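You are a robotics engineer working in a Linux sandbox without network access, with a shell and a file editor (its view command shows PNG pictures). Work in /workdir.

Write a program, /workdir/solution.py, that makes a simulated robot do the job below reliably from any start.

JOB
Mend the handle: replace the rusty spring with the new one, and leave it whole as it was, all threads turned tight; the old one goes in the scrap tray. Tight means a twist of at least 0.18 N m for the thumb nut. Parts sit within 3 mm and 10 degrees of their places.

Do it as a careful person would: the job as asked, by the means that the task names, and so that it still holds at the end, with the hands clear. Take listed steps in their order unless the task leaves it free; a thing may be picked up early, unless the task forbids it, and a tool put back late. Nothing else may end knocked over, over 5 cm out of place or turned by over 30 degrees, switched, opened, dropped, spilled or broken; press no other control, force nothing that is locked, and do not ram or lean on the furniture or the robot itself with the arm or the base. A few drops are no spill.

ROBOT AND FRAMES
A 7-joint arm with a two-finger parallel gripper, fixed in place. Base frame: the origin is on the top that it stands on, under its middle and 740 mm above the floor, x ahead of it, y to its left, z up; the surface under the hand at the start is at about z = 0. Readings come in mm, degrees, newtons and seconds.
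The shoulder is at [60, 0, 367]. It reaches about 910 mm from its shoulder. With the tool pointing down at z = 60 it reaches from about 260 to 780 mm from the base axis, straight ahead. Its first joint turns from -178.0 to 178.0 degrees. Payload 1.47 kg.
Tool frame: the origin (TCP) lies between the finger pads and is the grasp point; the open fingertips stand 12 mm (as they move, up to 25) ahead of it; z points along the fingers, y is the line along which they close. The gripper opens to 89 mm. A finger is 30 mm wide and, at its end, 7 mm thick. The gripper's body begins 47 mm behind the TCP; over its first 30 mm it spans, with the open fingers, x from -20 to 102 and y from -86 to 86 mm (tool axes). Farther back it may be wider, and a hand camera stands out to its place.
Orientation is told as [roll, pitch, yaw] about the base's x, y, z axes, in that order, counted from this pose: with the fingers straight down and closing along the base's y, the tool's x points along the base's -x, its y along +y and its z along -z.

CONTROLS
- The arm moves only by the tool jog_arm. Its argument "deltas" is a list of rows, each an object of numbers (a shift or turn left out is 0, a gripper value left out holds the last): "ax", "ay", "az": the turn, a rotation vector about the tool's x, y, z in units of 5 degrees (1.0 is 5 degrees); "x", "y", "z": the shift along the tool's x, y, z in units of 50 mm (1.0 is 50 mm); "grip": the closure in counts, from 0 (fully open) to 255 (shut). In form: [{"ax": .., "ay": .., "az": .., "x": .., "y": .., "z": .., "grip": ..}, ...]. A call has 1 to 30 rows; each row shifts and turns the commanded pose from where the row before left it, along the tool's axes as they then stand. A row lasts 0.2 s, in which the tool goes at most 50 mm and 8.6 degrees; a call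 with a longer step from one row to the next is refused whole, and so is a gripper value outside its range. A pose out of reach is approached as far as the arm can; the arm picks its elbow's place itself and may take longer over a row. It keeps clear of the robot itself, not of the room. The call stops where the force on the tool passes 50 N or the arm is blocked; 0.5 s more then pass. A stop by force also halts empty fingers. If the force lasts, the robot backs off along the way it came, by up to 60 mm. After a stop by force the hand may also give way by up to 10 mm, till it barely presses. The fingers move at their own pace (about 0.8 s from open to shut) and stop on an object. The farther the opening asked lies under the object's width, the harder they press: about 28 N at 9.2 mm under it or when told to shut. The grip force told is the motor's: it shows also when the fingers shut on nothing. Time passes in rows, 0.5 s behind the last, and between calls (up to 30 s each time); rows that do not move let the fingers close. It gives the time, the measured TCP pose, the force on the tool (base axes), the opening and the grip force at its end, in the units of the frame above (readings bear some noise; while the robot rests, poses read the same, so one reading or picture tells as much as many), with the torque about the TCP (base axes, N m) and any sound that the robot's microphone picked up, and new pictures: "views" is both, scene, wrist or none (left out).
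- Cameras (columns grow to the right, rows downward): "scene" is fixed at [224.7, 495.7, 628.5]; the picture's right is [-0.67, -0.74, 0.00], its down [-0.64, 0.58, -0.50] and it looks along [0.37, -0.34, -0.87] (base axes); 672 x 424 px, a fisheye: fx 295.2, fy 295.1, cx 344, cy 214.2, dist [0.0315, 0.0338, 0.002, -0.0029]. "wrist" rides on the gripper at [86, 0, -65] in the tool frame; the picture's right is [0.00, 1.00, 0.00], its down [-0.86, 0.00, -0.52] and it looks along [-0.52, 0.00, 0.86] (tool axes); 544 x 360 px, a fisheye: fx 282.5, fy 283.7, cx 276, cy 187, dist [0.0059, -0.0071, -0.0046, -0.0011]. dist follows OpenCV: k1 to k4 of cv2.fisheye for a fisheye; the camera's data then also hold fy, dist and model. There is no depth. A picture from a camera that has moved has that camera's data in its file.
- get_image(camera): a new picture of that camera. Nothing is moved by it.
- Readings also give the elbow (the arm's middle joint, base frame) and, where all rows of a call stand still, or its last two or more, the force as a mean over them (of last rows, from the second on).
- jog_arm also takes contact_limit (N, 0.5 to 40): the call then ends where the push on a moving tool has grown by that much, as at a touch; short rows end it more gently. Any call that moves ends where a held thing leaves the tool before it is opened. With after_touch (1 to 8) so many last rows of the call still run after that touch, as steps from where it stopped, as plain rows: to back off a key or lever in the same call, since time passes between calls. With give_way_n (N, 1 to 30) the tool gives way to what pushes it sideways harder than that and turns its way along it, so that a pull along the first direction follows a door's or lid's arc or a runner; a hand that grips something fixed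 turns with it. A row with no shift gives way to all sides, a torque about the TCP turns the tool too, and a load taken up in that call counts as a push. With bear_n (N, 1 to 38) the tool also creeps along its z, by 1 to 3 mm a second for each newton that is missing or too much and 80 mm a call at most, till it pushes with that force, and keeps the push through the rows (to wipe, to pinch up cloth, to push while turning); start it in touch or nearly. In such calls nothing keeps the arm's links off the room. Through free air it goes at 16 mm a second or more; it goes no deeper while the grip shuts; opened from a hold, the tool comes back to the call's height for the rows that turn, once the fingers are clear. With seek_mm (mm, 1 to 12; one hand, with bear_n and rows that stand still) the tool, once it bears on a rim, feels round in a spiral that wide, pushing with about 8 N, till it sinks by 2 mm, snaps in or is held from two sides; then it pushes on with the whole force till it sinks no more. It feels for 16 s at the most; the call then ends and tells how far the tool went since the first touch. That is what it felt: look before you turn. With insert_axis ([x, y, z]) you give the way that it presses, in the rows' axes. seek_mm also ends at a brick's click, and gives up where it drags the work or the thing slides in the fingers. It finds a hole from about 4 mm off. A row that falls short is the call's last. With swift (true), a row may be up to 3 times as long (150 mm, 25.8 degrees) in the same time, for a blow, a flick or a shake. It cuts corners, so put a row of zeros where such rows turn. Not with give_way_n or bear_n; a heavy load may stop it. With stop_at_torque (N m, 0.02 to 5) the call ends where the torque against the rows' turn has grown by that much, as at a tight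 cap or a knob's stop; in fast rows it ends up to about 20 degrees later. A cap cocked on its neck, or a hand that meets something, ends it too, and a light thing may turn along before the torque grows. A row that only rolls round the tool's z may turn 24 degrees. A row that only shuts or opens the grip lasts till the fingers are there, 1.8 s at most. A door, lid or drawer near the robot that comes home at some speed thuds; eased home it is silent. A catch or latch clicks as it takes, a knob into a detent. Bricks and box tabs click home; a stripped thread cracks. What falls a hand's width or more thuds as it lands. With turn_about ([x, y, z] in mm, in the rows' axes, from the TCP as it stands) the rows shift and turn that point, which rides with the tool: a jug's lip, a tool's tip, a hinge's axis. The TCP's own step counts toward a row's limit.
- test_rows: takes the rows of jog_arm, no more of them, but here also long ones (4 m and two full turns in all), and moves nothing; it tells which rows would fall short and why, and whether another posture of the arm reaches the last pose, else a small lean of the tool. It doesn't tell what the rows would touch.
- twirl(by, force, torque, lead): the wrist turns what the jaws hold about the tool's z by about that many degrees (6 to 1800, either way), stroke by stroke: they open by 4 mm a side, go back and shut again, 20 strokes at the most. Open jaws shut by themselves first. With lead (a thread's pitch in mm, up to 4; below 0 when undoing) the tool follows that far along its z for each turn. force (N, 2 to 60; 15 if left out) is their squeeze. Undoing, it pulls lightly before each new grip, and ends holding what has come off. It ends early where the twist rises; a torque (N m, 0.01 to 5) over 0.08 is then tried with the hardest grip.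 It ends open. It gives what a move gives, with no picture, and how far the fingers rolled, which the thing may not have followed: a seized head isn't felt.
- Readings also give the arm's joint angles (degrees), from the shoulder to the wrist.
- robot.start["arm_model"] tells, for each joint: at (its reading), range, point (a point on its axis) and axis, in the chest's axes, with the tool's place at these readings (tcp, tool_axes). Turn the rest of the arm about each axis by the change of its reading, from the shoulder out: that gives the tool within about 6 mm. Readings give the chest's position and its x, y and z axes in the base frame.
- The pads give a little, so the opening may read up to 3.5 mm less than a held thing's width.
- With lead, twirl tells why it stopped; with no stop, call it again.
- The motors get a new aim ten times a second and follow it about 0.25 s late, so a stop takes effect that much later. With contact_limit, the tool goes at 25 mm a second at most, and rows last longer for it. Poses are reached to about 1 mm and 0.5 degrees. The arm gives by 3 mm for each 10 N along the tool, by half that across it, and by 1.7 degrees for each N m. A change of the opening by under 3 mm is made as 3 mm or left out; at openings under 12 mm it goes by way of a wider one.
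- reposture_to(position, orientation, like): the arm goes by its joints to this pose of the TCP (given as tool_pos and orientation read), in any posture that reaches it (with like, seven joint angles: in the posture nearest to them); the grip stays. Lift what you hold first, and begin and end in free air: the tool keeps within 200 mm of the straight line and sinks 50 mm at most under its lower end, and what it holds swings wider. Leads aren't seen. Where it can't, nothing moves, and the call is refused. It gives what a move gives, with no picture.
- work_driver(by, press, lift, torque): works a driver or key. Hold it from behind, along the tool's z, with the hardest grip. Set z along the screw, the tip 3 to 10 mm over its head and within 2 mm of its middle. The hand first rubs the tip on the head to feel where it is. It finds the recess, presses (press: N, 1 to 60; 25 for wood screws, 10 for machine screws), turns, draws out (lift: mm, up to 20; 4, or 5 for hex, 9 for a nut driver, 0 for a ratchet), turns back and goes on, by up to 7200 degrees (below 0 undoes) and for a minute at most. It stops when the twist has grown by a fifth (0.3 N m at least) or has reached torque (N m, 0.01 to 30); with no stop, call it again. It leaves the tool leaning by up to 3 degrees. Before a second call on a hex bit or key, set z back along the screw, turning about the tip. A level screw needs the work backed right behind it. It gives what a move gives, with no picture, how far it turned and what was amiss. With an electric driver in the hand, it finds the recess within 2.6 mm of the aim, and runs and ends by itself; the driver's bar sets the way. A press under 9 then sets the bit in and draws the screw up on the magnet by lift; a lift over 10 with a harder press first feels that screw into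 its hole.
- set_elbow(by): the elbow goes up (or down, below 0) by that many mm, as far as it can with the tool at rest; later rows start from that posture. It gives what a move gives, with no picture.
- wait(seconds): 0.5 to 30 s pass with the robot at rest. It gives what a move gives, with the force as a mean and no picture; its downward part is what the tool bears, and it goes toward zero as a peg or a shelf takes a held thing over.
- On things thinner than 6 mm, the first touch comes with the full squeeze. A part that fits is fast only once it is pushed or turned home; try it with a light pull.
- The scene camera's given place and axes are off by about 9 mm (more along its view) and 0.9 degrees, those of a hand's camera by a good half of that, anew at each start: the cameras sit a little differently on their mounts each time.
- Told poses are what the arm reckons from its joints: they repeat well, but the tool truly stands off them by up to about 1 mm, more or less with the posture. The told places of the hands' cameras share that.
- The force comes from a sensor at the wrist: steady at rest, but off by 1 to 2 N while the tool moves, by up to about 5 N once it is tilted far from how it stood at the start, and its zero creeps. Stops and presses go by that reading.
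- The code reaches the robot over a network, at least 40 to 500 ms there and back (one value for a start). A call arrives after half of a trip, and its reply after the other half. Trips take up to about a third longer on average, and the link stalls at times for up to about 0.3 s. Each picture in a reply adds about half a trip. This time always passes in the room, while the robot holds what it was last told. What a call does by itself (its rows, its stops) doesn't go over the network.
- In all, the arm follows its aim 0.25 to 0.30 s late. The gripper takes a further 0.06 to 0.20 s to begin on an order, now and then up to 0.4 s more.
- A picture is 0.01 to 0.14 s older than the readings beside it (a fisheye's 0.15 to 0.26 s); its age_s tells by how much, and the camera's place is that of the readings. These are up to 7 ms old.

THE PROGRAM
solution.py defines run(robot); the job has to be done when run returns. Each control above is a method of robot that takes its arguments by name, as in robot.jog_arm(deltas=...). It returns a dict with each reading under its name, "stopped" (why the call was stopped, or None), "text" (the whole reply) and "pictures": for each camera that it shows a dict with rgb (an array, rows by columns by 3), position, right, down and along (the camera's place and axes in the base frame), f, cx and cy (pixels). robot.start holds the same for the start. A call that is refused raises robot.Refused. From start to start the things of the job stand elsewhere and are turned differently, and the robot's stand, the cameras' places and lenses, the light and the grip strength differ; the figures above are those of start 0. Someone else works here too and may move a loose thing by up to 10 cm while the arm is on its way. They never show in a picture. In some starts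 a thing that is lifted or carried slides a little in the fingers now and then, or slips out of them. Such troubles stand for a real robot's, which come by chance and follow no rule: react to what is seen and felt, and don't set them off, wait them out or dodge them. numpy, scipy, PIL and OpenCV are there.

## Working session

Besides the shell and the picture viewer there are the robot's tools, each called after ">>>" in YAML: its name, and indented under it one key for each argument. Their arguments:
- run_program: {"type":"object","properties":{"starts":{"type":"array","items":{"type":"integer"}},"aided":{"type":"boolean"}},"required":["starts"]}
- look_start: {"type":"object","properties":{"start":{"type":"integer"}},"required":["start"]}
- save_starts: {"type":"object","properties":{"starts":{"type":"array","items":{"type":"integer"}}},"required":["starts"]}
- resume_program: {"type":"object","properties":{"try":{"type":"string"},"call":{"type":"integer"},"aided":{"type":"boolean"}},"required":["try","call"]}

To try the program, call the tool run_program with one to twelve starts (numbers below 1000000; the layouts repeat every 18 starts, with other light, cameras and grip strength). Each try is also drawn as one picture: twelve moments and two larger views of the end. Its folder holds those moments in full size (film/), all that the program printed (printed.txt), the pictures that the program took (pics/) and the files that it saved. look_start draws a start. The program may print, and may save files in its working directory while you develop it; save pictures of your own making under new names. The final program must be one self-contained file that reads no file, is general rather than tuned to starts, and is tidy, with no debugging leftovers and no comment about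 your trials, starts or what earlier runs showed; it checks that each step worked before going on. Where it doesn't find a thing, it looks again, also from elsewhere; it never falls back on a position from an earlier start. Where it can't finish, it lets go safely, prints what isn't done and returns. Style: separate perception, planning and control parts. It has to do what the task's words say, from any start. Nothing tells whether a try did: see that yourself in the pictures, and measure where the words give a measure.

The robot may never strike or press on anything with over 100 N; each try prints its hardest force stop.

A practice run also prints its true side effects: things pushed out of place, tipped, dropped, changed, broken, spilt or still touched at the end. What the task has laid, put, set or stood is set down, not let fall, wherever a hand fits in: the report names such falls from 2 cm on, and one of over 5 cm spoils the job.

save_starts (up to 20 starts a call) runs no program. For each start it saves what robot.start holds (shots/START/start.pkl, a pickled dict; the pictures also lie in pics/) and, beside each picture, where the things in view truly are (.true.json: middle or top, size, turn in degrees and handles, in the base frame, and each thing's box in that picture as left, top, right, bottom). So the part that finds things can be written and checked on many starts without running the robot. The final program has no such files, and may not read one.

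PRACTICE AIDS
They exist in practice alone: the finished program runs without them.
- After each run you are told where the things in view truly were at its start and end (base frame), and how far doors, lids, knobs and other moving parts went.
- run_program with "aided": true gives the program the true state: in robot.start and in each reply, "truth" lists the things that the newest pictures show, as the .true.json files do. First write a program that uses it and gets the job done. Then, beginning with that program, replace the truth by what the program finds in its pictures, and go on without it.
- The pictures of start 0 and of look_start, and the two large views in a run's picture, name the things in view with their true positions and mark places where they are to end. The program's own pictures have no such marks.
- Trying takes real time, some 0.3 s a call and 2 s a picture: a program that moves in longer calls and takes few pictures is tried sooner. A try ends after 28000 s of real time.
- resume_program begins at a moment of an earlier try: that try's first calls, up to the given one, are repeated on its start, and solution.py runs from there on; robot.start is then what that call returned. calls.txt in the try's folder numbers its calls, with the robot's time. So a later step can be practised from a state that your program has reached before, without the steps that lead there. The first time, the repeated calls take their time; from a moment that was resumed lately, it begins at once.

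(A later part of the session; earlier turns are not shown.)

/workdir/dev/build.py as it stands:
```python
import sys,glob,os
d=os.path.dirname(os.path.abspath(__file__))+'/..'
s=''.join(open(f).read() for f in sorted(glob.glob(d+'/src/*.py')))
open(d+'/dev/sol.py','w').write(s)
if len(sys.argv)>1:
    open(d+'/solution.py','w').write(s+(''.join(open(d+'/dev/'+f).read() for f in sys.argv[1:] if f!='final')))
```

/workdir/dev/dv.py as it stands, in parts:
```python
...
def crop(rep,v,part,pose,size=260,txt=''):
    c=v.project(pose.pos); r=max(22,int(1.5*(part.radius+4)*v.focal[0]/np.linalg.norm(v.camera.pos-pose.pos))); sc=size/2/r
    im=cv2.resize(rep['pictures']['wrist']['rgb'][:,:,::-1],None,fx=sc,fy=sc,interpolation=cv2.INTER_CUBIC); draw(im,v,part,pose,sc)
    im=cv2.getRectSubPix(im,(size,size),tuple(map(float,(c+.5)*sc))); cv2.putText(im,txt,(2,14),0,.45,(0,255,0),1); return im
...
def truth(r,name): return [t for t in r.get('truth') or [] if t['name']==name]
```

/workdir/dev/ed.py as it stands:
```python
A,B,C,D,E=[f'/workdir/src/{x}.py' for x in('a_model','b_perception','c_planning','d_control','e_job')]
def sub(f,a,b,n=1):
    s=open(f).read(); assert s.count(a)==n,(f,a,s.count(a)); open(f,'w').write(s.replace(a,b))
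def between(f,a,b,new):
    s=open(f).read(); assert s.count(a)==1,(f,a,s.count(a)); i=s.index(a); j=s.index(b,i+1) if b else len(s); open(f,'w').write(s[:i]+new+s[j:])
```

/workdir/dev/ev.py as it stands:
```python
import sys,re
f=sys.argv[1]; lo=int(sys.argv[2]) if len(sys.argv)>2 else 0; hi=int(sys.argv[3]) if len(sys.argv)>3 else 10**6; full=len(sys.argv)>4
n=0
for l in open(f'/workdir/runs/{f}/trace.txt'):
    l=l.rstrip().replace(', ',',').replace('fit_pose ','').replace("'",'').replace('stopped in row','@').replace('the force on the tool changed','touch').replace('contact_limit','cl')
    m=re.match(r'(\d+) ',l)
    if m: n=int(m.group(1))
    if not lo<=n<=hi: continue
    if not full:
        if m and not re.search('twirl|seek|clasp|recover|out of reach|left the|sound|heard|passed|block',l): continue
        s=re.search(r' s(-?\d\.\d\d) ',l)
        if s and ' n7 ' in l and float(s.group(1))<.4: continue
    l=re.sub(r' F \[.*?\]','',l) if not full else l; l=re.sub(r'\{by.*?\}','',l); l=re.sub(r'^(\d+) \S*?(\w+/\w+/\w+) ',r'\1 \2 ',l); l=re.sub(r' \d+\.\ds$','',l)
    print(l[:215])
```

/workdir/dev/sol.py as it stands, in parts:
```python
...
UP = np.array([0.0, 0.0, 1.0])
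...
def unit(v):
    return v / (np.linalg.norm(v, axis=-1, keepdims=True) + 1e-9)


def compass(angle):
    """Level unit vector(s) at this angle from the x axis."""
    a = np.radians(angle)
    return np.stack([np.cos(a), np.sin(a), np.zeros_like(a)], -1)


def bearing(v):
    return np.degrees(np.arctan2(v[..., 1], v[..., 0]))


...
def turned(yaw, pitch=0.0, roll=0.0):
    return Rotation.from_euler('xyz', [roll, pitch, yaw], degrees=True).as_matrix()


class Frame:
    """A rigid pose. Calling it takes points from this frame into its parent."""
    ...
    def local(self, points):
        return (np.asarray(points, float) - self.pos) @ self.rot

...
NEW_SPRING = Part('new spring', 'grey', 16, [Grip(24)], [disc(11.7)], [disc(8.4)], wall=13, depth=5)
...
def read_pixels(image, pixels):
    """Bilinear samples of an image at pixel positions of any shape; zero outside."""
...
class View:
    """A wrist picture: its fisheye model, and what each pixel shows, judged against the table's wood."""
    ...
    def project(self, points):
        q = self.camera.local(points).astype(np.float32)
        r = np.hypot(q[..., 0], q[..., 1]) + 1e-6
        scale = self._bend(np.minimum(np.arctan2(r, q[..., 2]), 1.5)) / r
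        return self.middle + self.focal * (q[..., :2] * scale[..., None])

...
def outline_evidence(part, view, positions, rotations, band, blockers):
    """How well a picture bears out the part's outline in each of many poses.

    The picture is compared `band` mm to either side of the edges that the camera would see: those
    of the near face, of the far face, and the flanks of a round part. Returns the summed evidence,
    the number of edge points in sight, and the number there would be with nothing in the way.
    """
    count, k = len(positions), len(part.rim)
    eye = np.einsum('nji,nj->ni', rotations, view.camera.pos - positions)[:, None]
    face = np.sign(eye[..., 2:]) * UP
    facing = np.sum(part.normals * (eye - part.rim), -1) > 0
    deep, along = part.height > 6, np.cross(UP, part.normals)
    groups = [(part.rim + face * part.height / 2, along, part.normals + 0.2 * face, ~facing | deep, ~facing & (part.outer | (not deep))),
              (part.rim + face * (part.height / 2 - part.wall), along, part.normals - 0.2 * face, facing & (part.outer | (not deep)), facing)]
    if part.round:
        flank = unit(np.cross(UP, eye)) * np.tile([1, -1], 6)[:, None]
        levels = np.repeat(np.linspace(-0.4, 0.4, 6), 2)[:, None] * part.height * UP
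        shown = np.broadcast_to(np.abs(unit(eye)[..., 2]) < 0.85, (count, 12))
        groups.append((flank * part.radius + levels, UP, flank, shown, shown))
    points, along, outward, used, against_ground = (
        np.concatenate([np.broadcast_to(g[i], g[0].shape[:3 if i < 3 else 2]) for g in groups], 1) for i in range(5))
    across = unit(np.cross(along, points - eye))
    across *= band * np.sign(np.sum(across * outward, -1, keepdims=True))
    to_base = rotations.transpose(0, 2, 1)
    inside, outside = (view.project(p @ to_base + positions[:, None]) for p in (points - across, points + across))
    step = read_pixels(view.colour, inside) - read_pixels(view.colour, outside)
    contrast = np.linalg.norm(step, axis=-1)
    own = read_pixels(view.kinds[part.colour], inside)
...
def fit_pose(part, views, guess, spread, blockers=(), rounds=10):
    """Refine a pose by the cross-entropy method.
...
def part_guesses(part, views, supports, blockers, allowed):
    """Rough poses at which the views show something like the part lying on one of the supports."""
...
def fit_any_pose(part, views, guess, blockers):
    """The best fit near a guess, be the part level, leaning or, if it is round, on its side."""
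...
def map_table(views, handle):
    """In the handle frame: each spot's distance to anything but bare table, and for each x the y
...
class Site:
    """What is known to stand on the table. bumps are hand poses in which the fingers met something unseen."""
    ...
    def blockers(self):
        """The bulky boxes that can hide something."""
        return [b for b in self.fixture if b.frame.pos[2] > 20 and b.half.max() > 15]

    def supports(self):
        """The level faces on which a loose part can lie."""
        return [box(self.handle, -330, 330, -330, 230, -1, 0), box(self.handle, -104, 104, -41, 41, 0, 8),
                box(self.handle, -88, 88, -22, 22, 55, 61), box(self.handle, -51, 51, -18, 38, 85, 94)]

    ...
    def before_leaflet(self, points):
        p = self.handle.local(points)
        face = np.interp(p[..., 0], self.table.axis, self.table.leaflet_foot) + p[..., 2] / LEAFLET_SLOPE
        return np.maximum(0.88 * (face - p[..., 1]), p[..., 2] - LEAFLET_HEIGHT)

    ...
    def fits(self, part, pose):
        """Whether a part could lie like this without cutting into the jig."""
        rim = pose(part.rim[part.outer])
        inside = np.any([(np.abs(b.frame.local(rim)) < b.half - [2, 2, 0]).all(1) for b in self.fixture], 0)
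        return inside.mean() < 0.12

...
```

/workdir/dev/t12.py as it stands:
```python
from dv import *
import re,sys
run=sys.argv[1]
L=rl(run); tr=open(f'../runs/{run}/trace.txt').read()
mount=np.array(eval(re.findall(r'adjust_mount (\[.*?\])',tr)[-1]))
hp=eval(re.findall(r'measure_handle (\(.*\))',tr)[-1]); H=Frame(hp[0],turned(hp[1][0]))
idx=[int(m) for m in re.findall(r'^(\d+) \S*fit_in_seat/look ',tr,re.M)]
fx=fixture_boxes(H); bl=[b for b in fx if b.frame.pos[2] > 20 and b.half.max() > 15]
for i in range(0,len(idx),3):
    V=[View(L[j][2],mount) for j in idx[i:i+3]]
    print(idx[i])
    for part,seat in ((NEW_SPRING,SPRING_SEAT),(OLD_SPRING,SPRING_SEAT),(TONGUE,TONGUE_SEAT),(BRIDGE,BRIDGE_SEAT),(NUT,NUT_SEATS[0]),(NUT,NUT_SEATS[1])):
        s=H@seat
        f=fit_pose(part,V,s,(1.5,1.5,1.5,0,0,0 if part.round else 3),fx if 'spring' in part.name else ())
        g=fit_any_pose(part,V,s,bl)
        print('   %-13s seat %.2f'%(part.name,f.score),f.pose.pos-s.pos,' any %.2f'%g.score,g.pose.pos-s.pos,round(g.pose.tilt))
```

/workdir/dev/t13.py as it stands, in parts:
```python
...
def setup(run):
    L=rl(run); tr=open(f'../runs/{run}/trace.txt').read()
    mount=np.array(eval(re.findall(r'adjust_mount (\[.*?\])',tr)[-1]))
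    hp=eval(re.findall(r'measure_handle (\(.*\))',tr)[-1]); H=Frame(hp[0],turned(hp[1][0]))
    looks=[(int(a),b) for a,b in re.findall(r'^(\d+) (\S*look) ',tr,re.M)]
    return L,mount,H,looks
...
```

View /tmp/a.png

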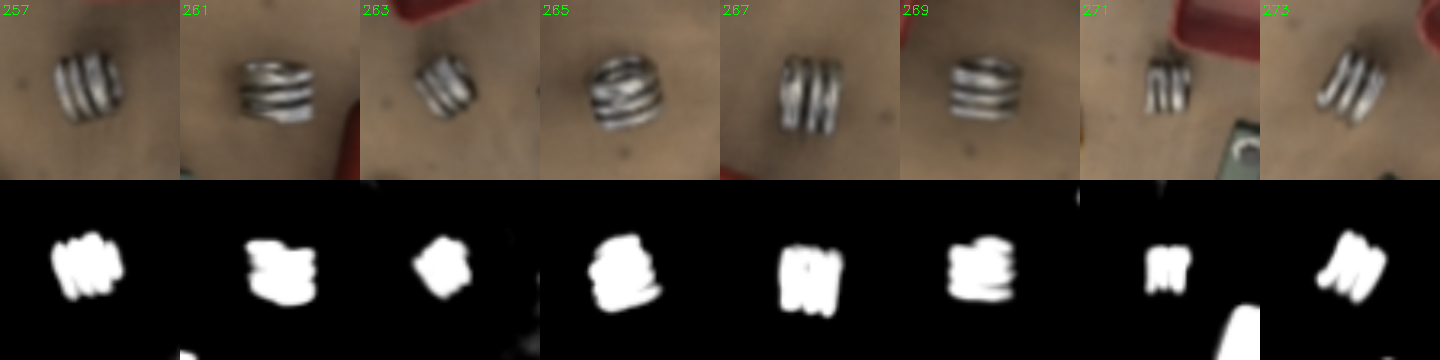

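```bash
cd /workdir/dev; python3 ev.py 021_start36 250 300 full | grep "new spring" | cut -c1-120 | head -24; cat > t18.py <<'EOF'
from t13 import *
L,mount,H,looks=setup('021_start36')
P=np.array([473,174,11.7])
for ids in ([261,263,265,267,269,271,273],[257],[265],[267]):
    V=[View(L[i][2],mount) for i in ids]
    f=fit_any_pose(NEW_SPRING,V,Frame(P-3*UP),()); print(ids,f.score,f.pose.pos,f.pose.rot[:,2]*10)
    for yaw in range(0,180,30):
        f=fit_pose(NEW_SPRING,V,Frame(P,turned(yaw,90)),(2,2,0,0,0,12)); print('   ',round(f.score,2),f.pose.pos,round(bearing(f.pose.rot[:,2])),end='')
    print()
EOF
python3 t18.py
```

```text
   # new spring n7 ([473.0,178.9,12.5],[-135.1,0.0,0.0]) d[-2.6,1.4,4.5] s0.21
   # new spring n7 ([398.7,-39.7,4.8],[-135.1,0.0,0.0]) d[-1.2,2.3,-3.2] s0.29
   # new spring n7 ([485.3,122.3,5.5],[-135.1,0.0,0.0]) d[1.3,-2.2,-2.5] s0.32
   # new spring n7 ([791.6,116.8,8.3],[-135.1,0.0,0.0]) d[1.2,-1.9,0.3] s0.06
   # new spring n7 ([400.4,-39.2,11.3],[-135.1,0.0,0.0]) d[-0.6,3.1,-4.7] s0.25
   # new spring n7 ([388.6,-11.3,69.2],[-135.1,0.0,0.0]) d[0.3,0.5,0.2] s0.27
   # new spring n7 ([475.5,173.0,9.9],[-135.1,0.0,0.0]) d[1.0,-3.4,1.9] s0.21
   # new spring n7 ([480.8,126.4,6.2],[-135.1,0.0,0.0]) d[-4.2,-3.4,-1.8] s0.23
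   # new spring n7 ([486.0,129.8,16.9],[-135.1,0.0,0.0]) d[-0.1,-1.7,0.9] s0.20
   # new spring n7 ([399.2,-40.3,8.2],[-135.1,0.0,0.0]) d[-1.7,-1.5,0.2] s0.14
   # new spring n7 ([497.4,101.0,69.6],[-135.1,0.0,0.0]) d[-2.4,-2.5,0.6] s0.25
   # new spring n7 ([392.2,-6.6,68.2],[-135.1,0.0,0.0]) d[-0.3,-1.1,-0.8] s0.25
   # new spring n7 ([476.7,180.9,6.8],[-135.1,0.0,0.0]) d[0.1,2.4,-1.2] s0.23
   # new spring n7 ([389.8,-13.1,65.6],[-135.1,0.0,0.0]) d[5.8,3.0,-3.4] s0.33
   # new spring n7 ([399.1,-40.0,5.6],[-135.1,0.0,0.0]) d[1.3,6.2,-2.4] s0.34
   # new spring n7 ([491.8,90.5,68.6],[-135.1,0.0,0.0]) d[-1.6,-2.5,-0.4] s0.33
   # new spring n7 ([482.3,120.9,7.4],[-135.1,0.0,0.0]) d[-0.6,-0.4,-0.6] s0.19
   # new spring n7 ([397.3,-39.7,9.1],[-135.1,0.0,0.0]) d[-0.4,5.8,-6.9] s0.31
   # new spring n3 ([435.0,34.4,82.4],[66.4,88.3,-86.8]) d[-0.2,-0.2,0.2] s0.32
[261, 263, 265, 267, 269, 271, 273] 0.36036767806598846 [473.7 174.6  16.2] [-8.8  4.7  0.2]
    0.33 [472.5 175.2  11.7] -23    0.24 [474.5 176.   11.7] 46    0.26 [476.2 175.8  11.7] 61    0.26 [472.8 177.5  11.7] 84    0.31 [472.9 175.2  11.7] 138    0.33 [472.5 175.3  11.7] 157
[257] 0.5579357290626469 [471.  175.9  13.4] [-8.3  4.9  2.7]
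    0.42 [471.7 174.3  11.7] -20    0.39 [474.6 174.6  11.7] 58    0.39 [474.7 174.8  11.7] 62    0.38 [473.3 175.9  11.7] 77    0.42 [471.6 174.7  11.7] 158    0.42 [471.6 174.5  11.7] 159
[265] 0.4514910000473706 [472.1 175.8  12.3] [-8.9  4.4  0.8]
    0.43 [472.1 175.4  11.7] -19    0.42 [473.8 175.6  11.7] 49    0.42 [473.9 175.7  11.7] 51    0.4 [472.9 178.3  11.7] 88    0.43 [472.  175.7  11.7] 147    0.44 [472.1 175.6  11.7] 159
[267] 0.4596851320195019 [471.7 175.8  12.9] [-8.4  5.2  1.1]
    0.44 [472.3 175.4  11.7] -27    0.36 [477.5 176.5  11.7] 62    0.36 [477.3 176.5  11.7] 63    0.33 [472.  178.3  11.7] 74    0.44 [472.4 175.5  11.7] 152    0.44 [472.4 175.5  11.7] 152
```

```bash
cd /workdir/dev; cat > e5.py <<'EOF'
from ed import *
between(B,'''    groups = [(part.rim + face * part.height / 2''','    points, along, outward','''    face_on = np.clip((np.abs(unit(eye)[..., 2]) - 0.35) / 0.25, 0, 1) if deep else 1.0
    wall = part.height + (part.wall - part.height) * np.asarray(face_on)[..., None]
    near, far = part.rim + face * part.height / 2, part.rim + face * (part.height / 2 - wall)
    skyline = ~facing & (part.outer | (not deep))
    groups = [(near, along, part.normals + 0.2 * face, np.maximum(skyline, face_on * deep), skyline),
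              (far, along, part.normals - 0.2 * face, facing & (part.outer | (not deep)), facing)]
    if part.round:
        flank = unit(np.cross(UP, eye)) * np.tile([1, -1], 6)[:, None]
        levels = np.repeat(np.linspace(-0.4, 0.4, 6), 2)[:, None] * part.height * UP
        shown = np.broadcast_to((np.abs(unit(eye)[..., 2]) < 0.85) * (2 - face_on), (count, 12))
        groups.append((flank * part.radius + levels, UP, flank, shown, shown > 0))
''')
sub(B,'''    of the near face, of the far face, and the flanks of a round part. Returns''','''    of the near face (edge-on, only its skyline), of the far face, and the flanks of a round part. Returns''')
EOF
python3 e5.py; cd ..; python3 dev/build.py; cd dev; python3 t18.py; cat > t19.py <<'EOF'
from t13 import *
L,mount,H,looks=setup('021_start36')
site=Site(H,map_table([View(L[i][2],mount) for i,n in looks[:7]],H))
V=[View(L[i][2],mount) for i in [261,263,265,267,269,271,273]]
for g in part_guesses(NEW_SPRING,V,site.supports(),site.blockers(),lambda p:site.before_leaflet(p)>0):
    t=time.time(); f=fit_any_pose(NEW_SPRING,V,g,site.blockers()); print(H.local(g.pos),round(f.score,2),H.local(f.pose.pos),round(f.pose.tilt),site.fits(NEW_SPRING,f.pose),round(time.time()-t,1))
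EOF
python3 t19.py; python3 t12.py 016_start27 | grep -v "rusty" | head -12
```

```text
[261, 263, 265, 267, 269, 271, 273] 0.4197415108464079 [473.6 173.9  13.7] [ 9.1 -4.1 -0.7]
    0.4 [473.6 174.5  11.7] -24    0.3 [476.1 175.1  11.7] 57    0.3 [476.1 175.3  11.7] 62    0.3 [471.  176.8  11.7] 77    0.4 [473.7 174.8  11.7] 149    0.4 [473.6 174.6  11.7] 153
[257] 0.5279118871387047 [472.9 175.7   6.5] [ 4.4  9.  -0.6]
    0.45 [473.2 173.7  11.7] -24    0.48 [475.1 175.   11.7] 59    0.49 [475.3 175.2  11.7] 66    0.49 [475.3 175.2  11.7] 67    0.45 [473.1 173.6  11.7] 153    0.46 [473.1 173.6  11.7] 153
[265] 0.5973195009216478 [472.6 177.6   6.5] [5.2 8.5 0.7]
    0.45 [473.5 175.1  11.7] -26    0.54 [474.8 176.7  11.7] 57    0.54 [474.7 176.6  11.7] 59    0.54 [474.7 176.5  11.7] 60    0.44 [473.4 175.1  11.7] 149    0.45 [473.4 175.1  11.7] 153
[267] 0.5754131672880317 [472.7 175.5   8. ] [-9.   4.1  1.7]
    0.49 [473.4 174.2  11.7] -22    0.46 [476.8 175.   11.7] 62    0.46 [476.8 175.1  11.7] 64    0.48 [471.1 177.7  11.7] 68    0.49 [473.3 174.3  11.7] 156    0.5 [473.3 174.2  11.7] 157
[-119.2  -72.7    8. ] 0.42 [-116.8  -71.6   13.5] 94 True 3.3
[-92.2 -32.2   8. ] 0.48 [-88.9 -31.1   6.5] 92 False 3.2
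[84.8 27.8  8. ] 0.32 [81.5 31.4  7.6] 94 False 3.6
[-94.2 -31.2  16. ] 0.47 [-88.7 -31.2   7.7] 91 False 3.6
[73.3 -0.2 69. ] 0.45 [72.6  0.5 66.4] 33 False 3.6
[76.8 27.3 16. ] 0.29 [74.6 30.7 14.4] 95 False 3.3
146
   new spring    seat 0.63 [ 0.  -0.4 -0.4]  any 0.59 [-0.1 -0.6 -0. ] 3
   latch tongue  seat 0.11 [ 0.3 -0.1 -0.3]  any 0.13 [ 1.9  5.6 -1.7] 34
   bridge plate  seat 0.28 [ 0.2  3.  -1. ]  any 0.35 [ 1.2  4.1 -5.3] 45
   thumb nut     seat 0.09 [ 0.6 -0.6 -0.4]  any 0.12 [-0.8  0.3 -1.7] 34
   thumb nut     seat 0.08 [-0.4  1.5 -0. ]  any 0.12 [-2.8  1.9  3.5] 93
178
   new spring    seat 0.17 [ 4.7  0.9 -2.4]  any 0.29 [ 6.7  0.  -2.6] 91
   latch tongue  seat 0.90 [ 0.4 -0.2  0.1]  any 0.90 [ 0.4 -0.2  0.3] 2
   bridge plate  seat 0.24 [-1.1  3.  -1.2]  any 0.27 [-4.9  9.8  2.9] 6
   thumb nut     seat 0.09 [ 0.4 -0.4 -0.8]  any 0.12 [-0.9  0.4 -2.3] 35
   thumb nut     seat 0.11 [-1.   0.3  0.4]  any 0.24 [-15.2   0.6   3.8] 7
```

```bash
cd /workdir/dev; cat > t20.py <<'EOF'
from t13 import *
np.set_printoptions(precision=2)
L,mount,H,looks=setup('021_start36')
P=Frame([473.3,174.3,11.5],turned(-28,90))
def coil(v,P,pitch,hand,R=10.5):
    eye=P.local(v.camera.pos); a=bearing(eye)+np.linspace(-45,45,5)[:,None]; z=np.linspace(-7,7,15)[None]
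    pts=R*compass(a)+z[...,None]*UP
    l=read_pixels(v.light,v.project(P(pts))); l=l-l.mean(1,keepdims=True)
    return np.mean(l*np.exp(1j*(2*np.pi*z/pitch-hand*np.radians(a))))
V=[View(L[i][2],mount) for i in [257,261,263,265,267,269,271,273]]
for pitch in (3.5,4,4.3,4.6,5,5.4,6,7):
    print(pitch,[round(float(np.mean([abs(coil(v,P,pitch,h)) for v in V])),3) for h in (-1,0,1)])
ims=[]
for i,v in zip([257,261,263,265,267,269,271,273],V): ims.append(crop(L[i][2],v,NEW_SPRING,P,260))
L,mount,H,looks=setup('017_start19')
for i,n in [x for x in looks if x[1].startswith('fit_spring')][:5]:
    v=View(L[i][2],mount); t=truth(L[i][2],'new spring')[0]; Q=Frame(t['centre']); c=v.project(Q.pos)
    print(i,[[round(float(abs(coil(v,Q,p,h))),2) for p in (4,4.6,5.4)] for h in (-1,0,1)])
    ims.append(cv2.resize(cv2.getRectSubPix(L[i][2]['pictures']['wrist']['rgb'][:,:,::-1].copy(),(80,80),tuple(map(float,c))),(260,260),interpolation=cv2.INTER_CUBIC))
cv2.imwrite('/tmp/a.png',np.vstack([np.hstack(ims[:5]),np.hstack(ims[8:13])]))
EOF
python3 t20.py
```

```text
3.5 [0.006, 0.006, 0.007]
4 [0.009, 0.013, 0.015]
4.3 [0.019, 0.027, 0.031]
4.6 [0.034, 0.046, 0.048]
5 [0.051, 0.066, 0.066]
5.4 [0.059, 0.077, 0.076]
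6 [0.056, 0.076, 0.077]
7 [0.033, 0.051, 0.056]
115 [[0.02, 0.02, 0.02], [0.02, 0.02, 0.03], [0.02, 0.01, 0.02]]
117 [[0.01, 0.02, 0.02], [0.02, 0.02, 0.02], [0.02, 0.01, 0.02]]
119 [[0.01, 0.01, 0.01], [0.01, 0.01, 0.02], [0.01, 0.01, 0.01]]
122 [[0.02, 0.03, 0.06], [0.02, 0.03, 0.06], [0.02, 0.02, 0.05]]
130 [[0.01, 0.03, 0.04], [0.01, 0.04, 0.05], [0.02, 0.04, 0.07]]
```

View /tmp/a.png

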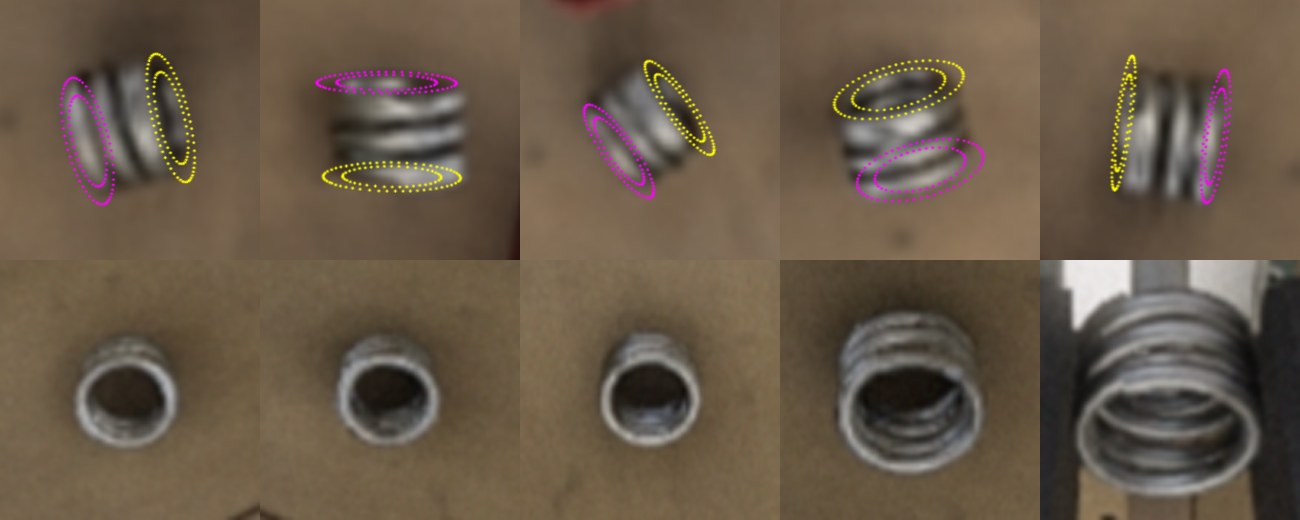

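```bash
cd /workdir && wc -l src/*.py && cat src/a_model.py
```

```text
  209 src/a_model.py
  394 src/b_perception.py
  412 src/c_planning.py
  141 src/d_control.py
  536 src/e_job.py
 1692 total
"""Mend the handle: put the new spring in place of the rusty one and build the handle up again.

Sections: geometry, perception (wrist camera only), planning, control, and the job itself.
Lengths are in mm, angles in degrees. The hand frame is the tool frame turned so that its z points
up when the fingers point down. The handle frame stands on the table under the spindle, with x
along the bridge plate and y toward the tab of the latch tongue.
"""
import contextlib
import itertools
from collections import namedtuple

import cv2
import numpy as np
from scipy import ndimage
from scipy.optimize import least_squares
from scipy.spatial.transform import Rotation

# ======================================================================================== geometry

UP = np.array([0.0, 0.0, 1.0])
TOOL_FROM_HAND = np.diag([-1.0, 1.0, -1.0])
SHOULDER = np.array([60.0, 0.0, 367.0])
CAMERA_IN_HAND = np.array([-86.0, 0.0, 65.0])


def wrap(angle):
    return (angle + 180.0) % 360.0 - 180.0


def unit(v):
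    return v / (np.linalg.norm(v, axis=-1, keepdims=True) + 1e-9)


def compass(angle):
    """Level unit vector(s) at this angle from the x axis."""
    a = np.radians(angle)
    return np.stack([np.cos(a), np.sin(a), np.zeros_like(a)], -1)


def bearing(v):
    return np.degrees(np.arctan2(v[..., 1], v[..., 0]))


def apart(a, b):
    """Distance as seen from above."""
    return np.linalg.norm((np.asarray(a) - np.asarray(b))[..., :2], axis=-1)


def turned(yaw, pitch=0.0, roll=0.0):
    return Rotation.from_euler('xyz', [roll, pitch, yaw], degrees=True).as_matrix()


class Frame:
    """A rigid pose. Calling it takes points from this frame into its parent."""

    def __init__(self, pos=(0.0, 0.0, 0.0), rot=None):
        self.pos = np.array(pos, float)
        self.rot = np.eye(3) if rot is None else np.array(rot, float)

    def __call__(self, points):
        return np.asarray(points, float) @ self.rot.T + self.pos

    def __matmul__(self, other):
        return Frame(self(other.pos), self.rot @ other.rot)

    def local(self, points):
        return (np.asarray(points, float) - self.pos) @ self.rot

    def inverse(self):
        return Frame(-self.pos @ self.rot, self.rot.T)

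    def shifted(self, by):
        return Frame(self.pos + by, self.rot)

    def at_height(self, z):
        return Frame([self.pos[0], self.pos[1], z], self.rot)

    def levelled(self):
        return Frame(self.pos, turned(self.yaw))

    @property
    def angles(self):
        """Yaw, pitch and roll."""
        return Rotation.from_matrix(self.rot).as_euler('xyz', degrees=True)[::-1]

    @property
    def yaw(self):
        return float(bearing(self.rot[:, 0]))

    @property
    def tilt(self):
        return float(np.degrees(np.arccos(np.clip(self.rot[2, 2], -1, 1))))


def hand_frame(reply):
    roll, pitch, yaw = reply['orientation']
    return Frame(reply['tool_pos'], turned(yaw, pitch, roll))


def finger_length(gap):
    """How far the fingertips stand below the TCP at this opening."""
    return float(np.interp(gap, [0, 19, 30, 37, 44, 54, 70, 89], [24.2, 25.3, 25, 24.5, 23.8, 22.2, 18.6, 12.3]))


def disc(radius, x=0.0, y=0.0):
    return lambda p: np.hypot(p[..., 0] - x, p[..., 1] - y) - radius


def slab(length, width, corner, y=0.0):
    def distance(p):
        q = np.abs(p[..., :2] - [0.0, y]) - [length / 2 - corner, width / 2 - corner]
        return np.linalg.norm(np.maximum(q, 0), axis=-1) + np.minimum(q.max(-1), 0) - corner
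    return distance


Grip = namedtuple('Grip', 'width x y turn', defaults=(0, 0, 0))


class Part:
    """A prism whose frame lies in the middle of its height, perhaps with a round hub below it.

    solids and holes are signed distances that make up its outline. The first of its grips is the
    usual one, with which it fits into the handle; in it the fingertips reach `depth` below its
    middle. `turns` are the yaws that leave it looking the same (None for a round part). `wall` is
    how much of its side shows in its own colour.
    """

    def __init__(self, name, colour, height, grips, solids, holes=(), turns=None, wall=None, depth=None, hub=0.0):
        self.name, self.colour, self.height, self.hub = name, colour, height, hub
        self.grips, self.width, self.depth = grips, grips[0].width, depth or height / 2
        self.solids, self.holes, self.turns = solids, holes, turns
        self.round, self.wall = turns is None, wall or height
        self.rim, self.normals = self._trace()
        self.outer = np.abs(self.hull(self.rim)) < 0.1
        self.radius = float(np.linalg.norm(self.rim, axis=1).max())
        self.stand = height / 2 + hub
        edge = self.rim[self.outer][::3]
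        self.corners = np.vstack([edge + height / 2 * UP, edge - height / 2 * UP, hub * unit(edge) - self.stand * UP])

    def rest(self, rot):
        """The height of its middle above a level support when it is turned like this."""
        return float(-(self.corners @ rot[2]).min())

    def hull(self, p):
        return np.min([s(p) for s in self.solids], 0)

    def distance(self, p):
        return np.max([self.hull(p)] + [-h(p) for h in self.holes], 0)

    def _trace(self):
        """About 90 points on the outline, with their outward normals."""
        axis = np.arange(-70, 70, 0.2)
        grid = np.stack([*np.meshgrid(axis, axis), np.zeros((len(axis),) * 2)], -1)
        inside = (self.distance(grid) < 0).astype(np.uint8)
        cells = np.vstack(cv2.findContours(inside, cv2.RETR_LIST, cv2.CHAIN_APPROX_NONE)[-2])[:, 0]
        p = grid[cells[:, 1], cells[:, 0]][::len(cells) // 90]
        n = unit(np.stack([self.distance(p + d) - self.distance(p - d) for d in 0.05 * np.eye(3)], -1))
        return p - n * self.distance(p)[:, None], n


NUT = Part('thumb nut', 'brass', 9, [Grip(26)], [disc(13)], [disc(3.1)], wall=8.5, depth=8, hub=6)
BRIDGE = Part('bridge plate', 'grey', 4, [Grip(26, x) for x in (0, -22, 22, -44, 44)], [slab(102, 26, 5)],
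              [disc(6.3), disc(3.5, 36), disc(3.5, -36)], turns=(0, 180), wall=0.5)
TONGUE = Part('latch tongue', 'brass', 4,
              [Grip(56, 0, 10), *(Grip(36, 0, 0, turn) for turn in (90, 70, 110)), Grip(16, 0, 35, 90)],
              [disc(18), slab(16, 38, 3, 19)], [slab(9, 9, 0.3)], turns=(0,), wall=3)
NEW_SPRING = Part('new spring', 'grey', 16, [Grip(24)], [disc(11.7)], [disc(8.4)], wall=13, depth=5)
OLD_SPRING = Part('rusty spring', 'rust', 16, [Grip(24)], [disc(11.7)], [disc(8.4)], wall=13, depth=5)
TRAY = Part('scrap tray', 'red', 24, [Grip(90)], [slab(110, 90, 8)], turns=(0, 180))
TRAY_FLOOR = 4.0

# Where the parts sit, in the handle frame.
SPRING_SEAT = Frame([0, 0, 77])
TONGUE_SEAT = Frame([0, 0, 87])
BRIDGE_SEAT = Frame([0, 0, 92])
NUT_SEATS = (Frame([36, 0, 104.5]), Frame([-36, 0, 104.5]))
THREAD_PITCH, THREAD_LENGTH = 1.0, 6.2


def handle_between(nut, other_nut):
    return Frame((nut + other_nut) / 2, turned(bearing(nut - other_nut))).at_height(0)


Box = namedtuple('Box', 'frame half')


def box(frame, x0, x1, y0, y1, z0, z1):
    low, high = np.array([x0, y0, z0], float), np.array([x1, y1, z1], float)
    return Box(frame @ Frame((low + high) / 2), (high - low) / 2)


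def fixture_boxes(handle):
    """The fixed body of the handle, the jig that holds it and the peg board beside it."""
    return [box(handle, *limits) for limits in (
        (-104, 104, -41, 41, 0, 8), (-101, -85, -38, -22, 8, 15), (85, 101, 22, 38, 8, 15),
        (-90, -52, -22, 22, 8, 55), (52, 90, -22, 22, 8, 55), (-75, 75, -22, 22, 55, 61),
        (-88, -64, -12, 12, 55, 73), (64, 88, -12, 12, 55, 73), (-8, 8, -100, 8, 22, 45),
        (-15, 15, -15, 15, 61, 69), (-5, 5, -5, 5, 69, 99), (-41.5, -30.5, -5.5, 5.5, 61, 106),
        (30.5, 41.5, -5.5, 5.5, 61, 106), (150, 210, -70, -10, 0, 8), (172, 188, -48, -32, 8, 22))]


def part_box(part, pose):
    low, high = part.rim.min(0), part.rim.max(0)
    if pose.tilt > 15:
        r = np.hypot(part.radius, part.height / 2)
        return box(Frame(pose.pos), -r, r, -r, r, -r, r)
    return box(pose.levelled(), low[0], high[0], low[1], high[1], -part.stand, part.height / 2)
```

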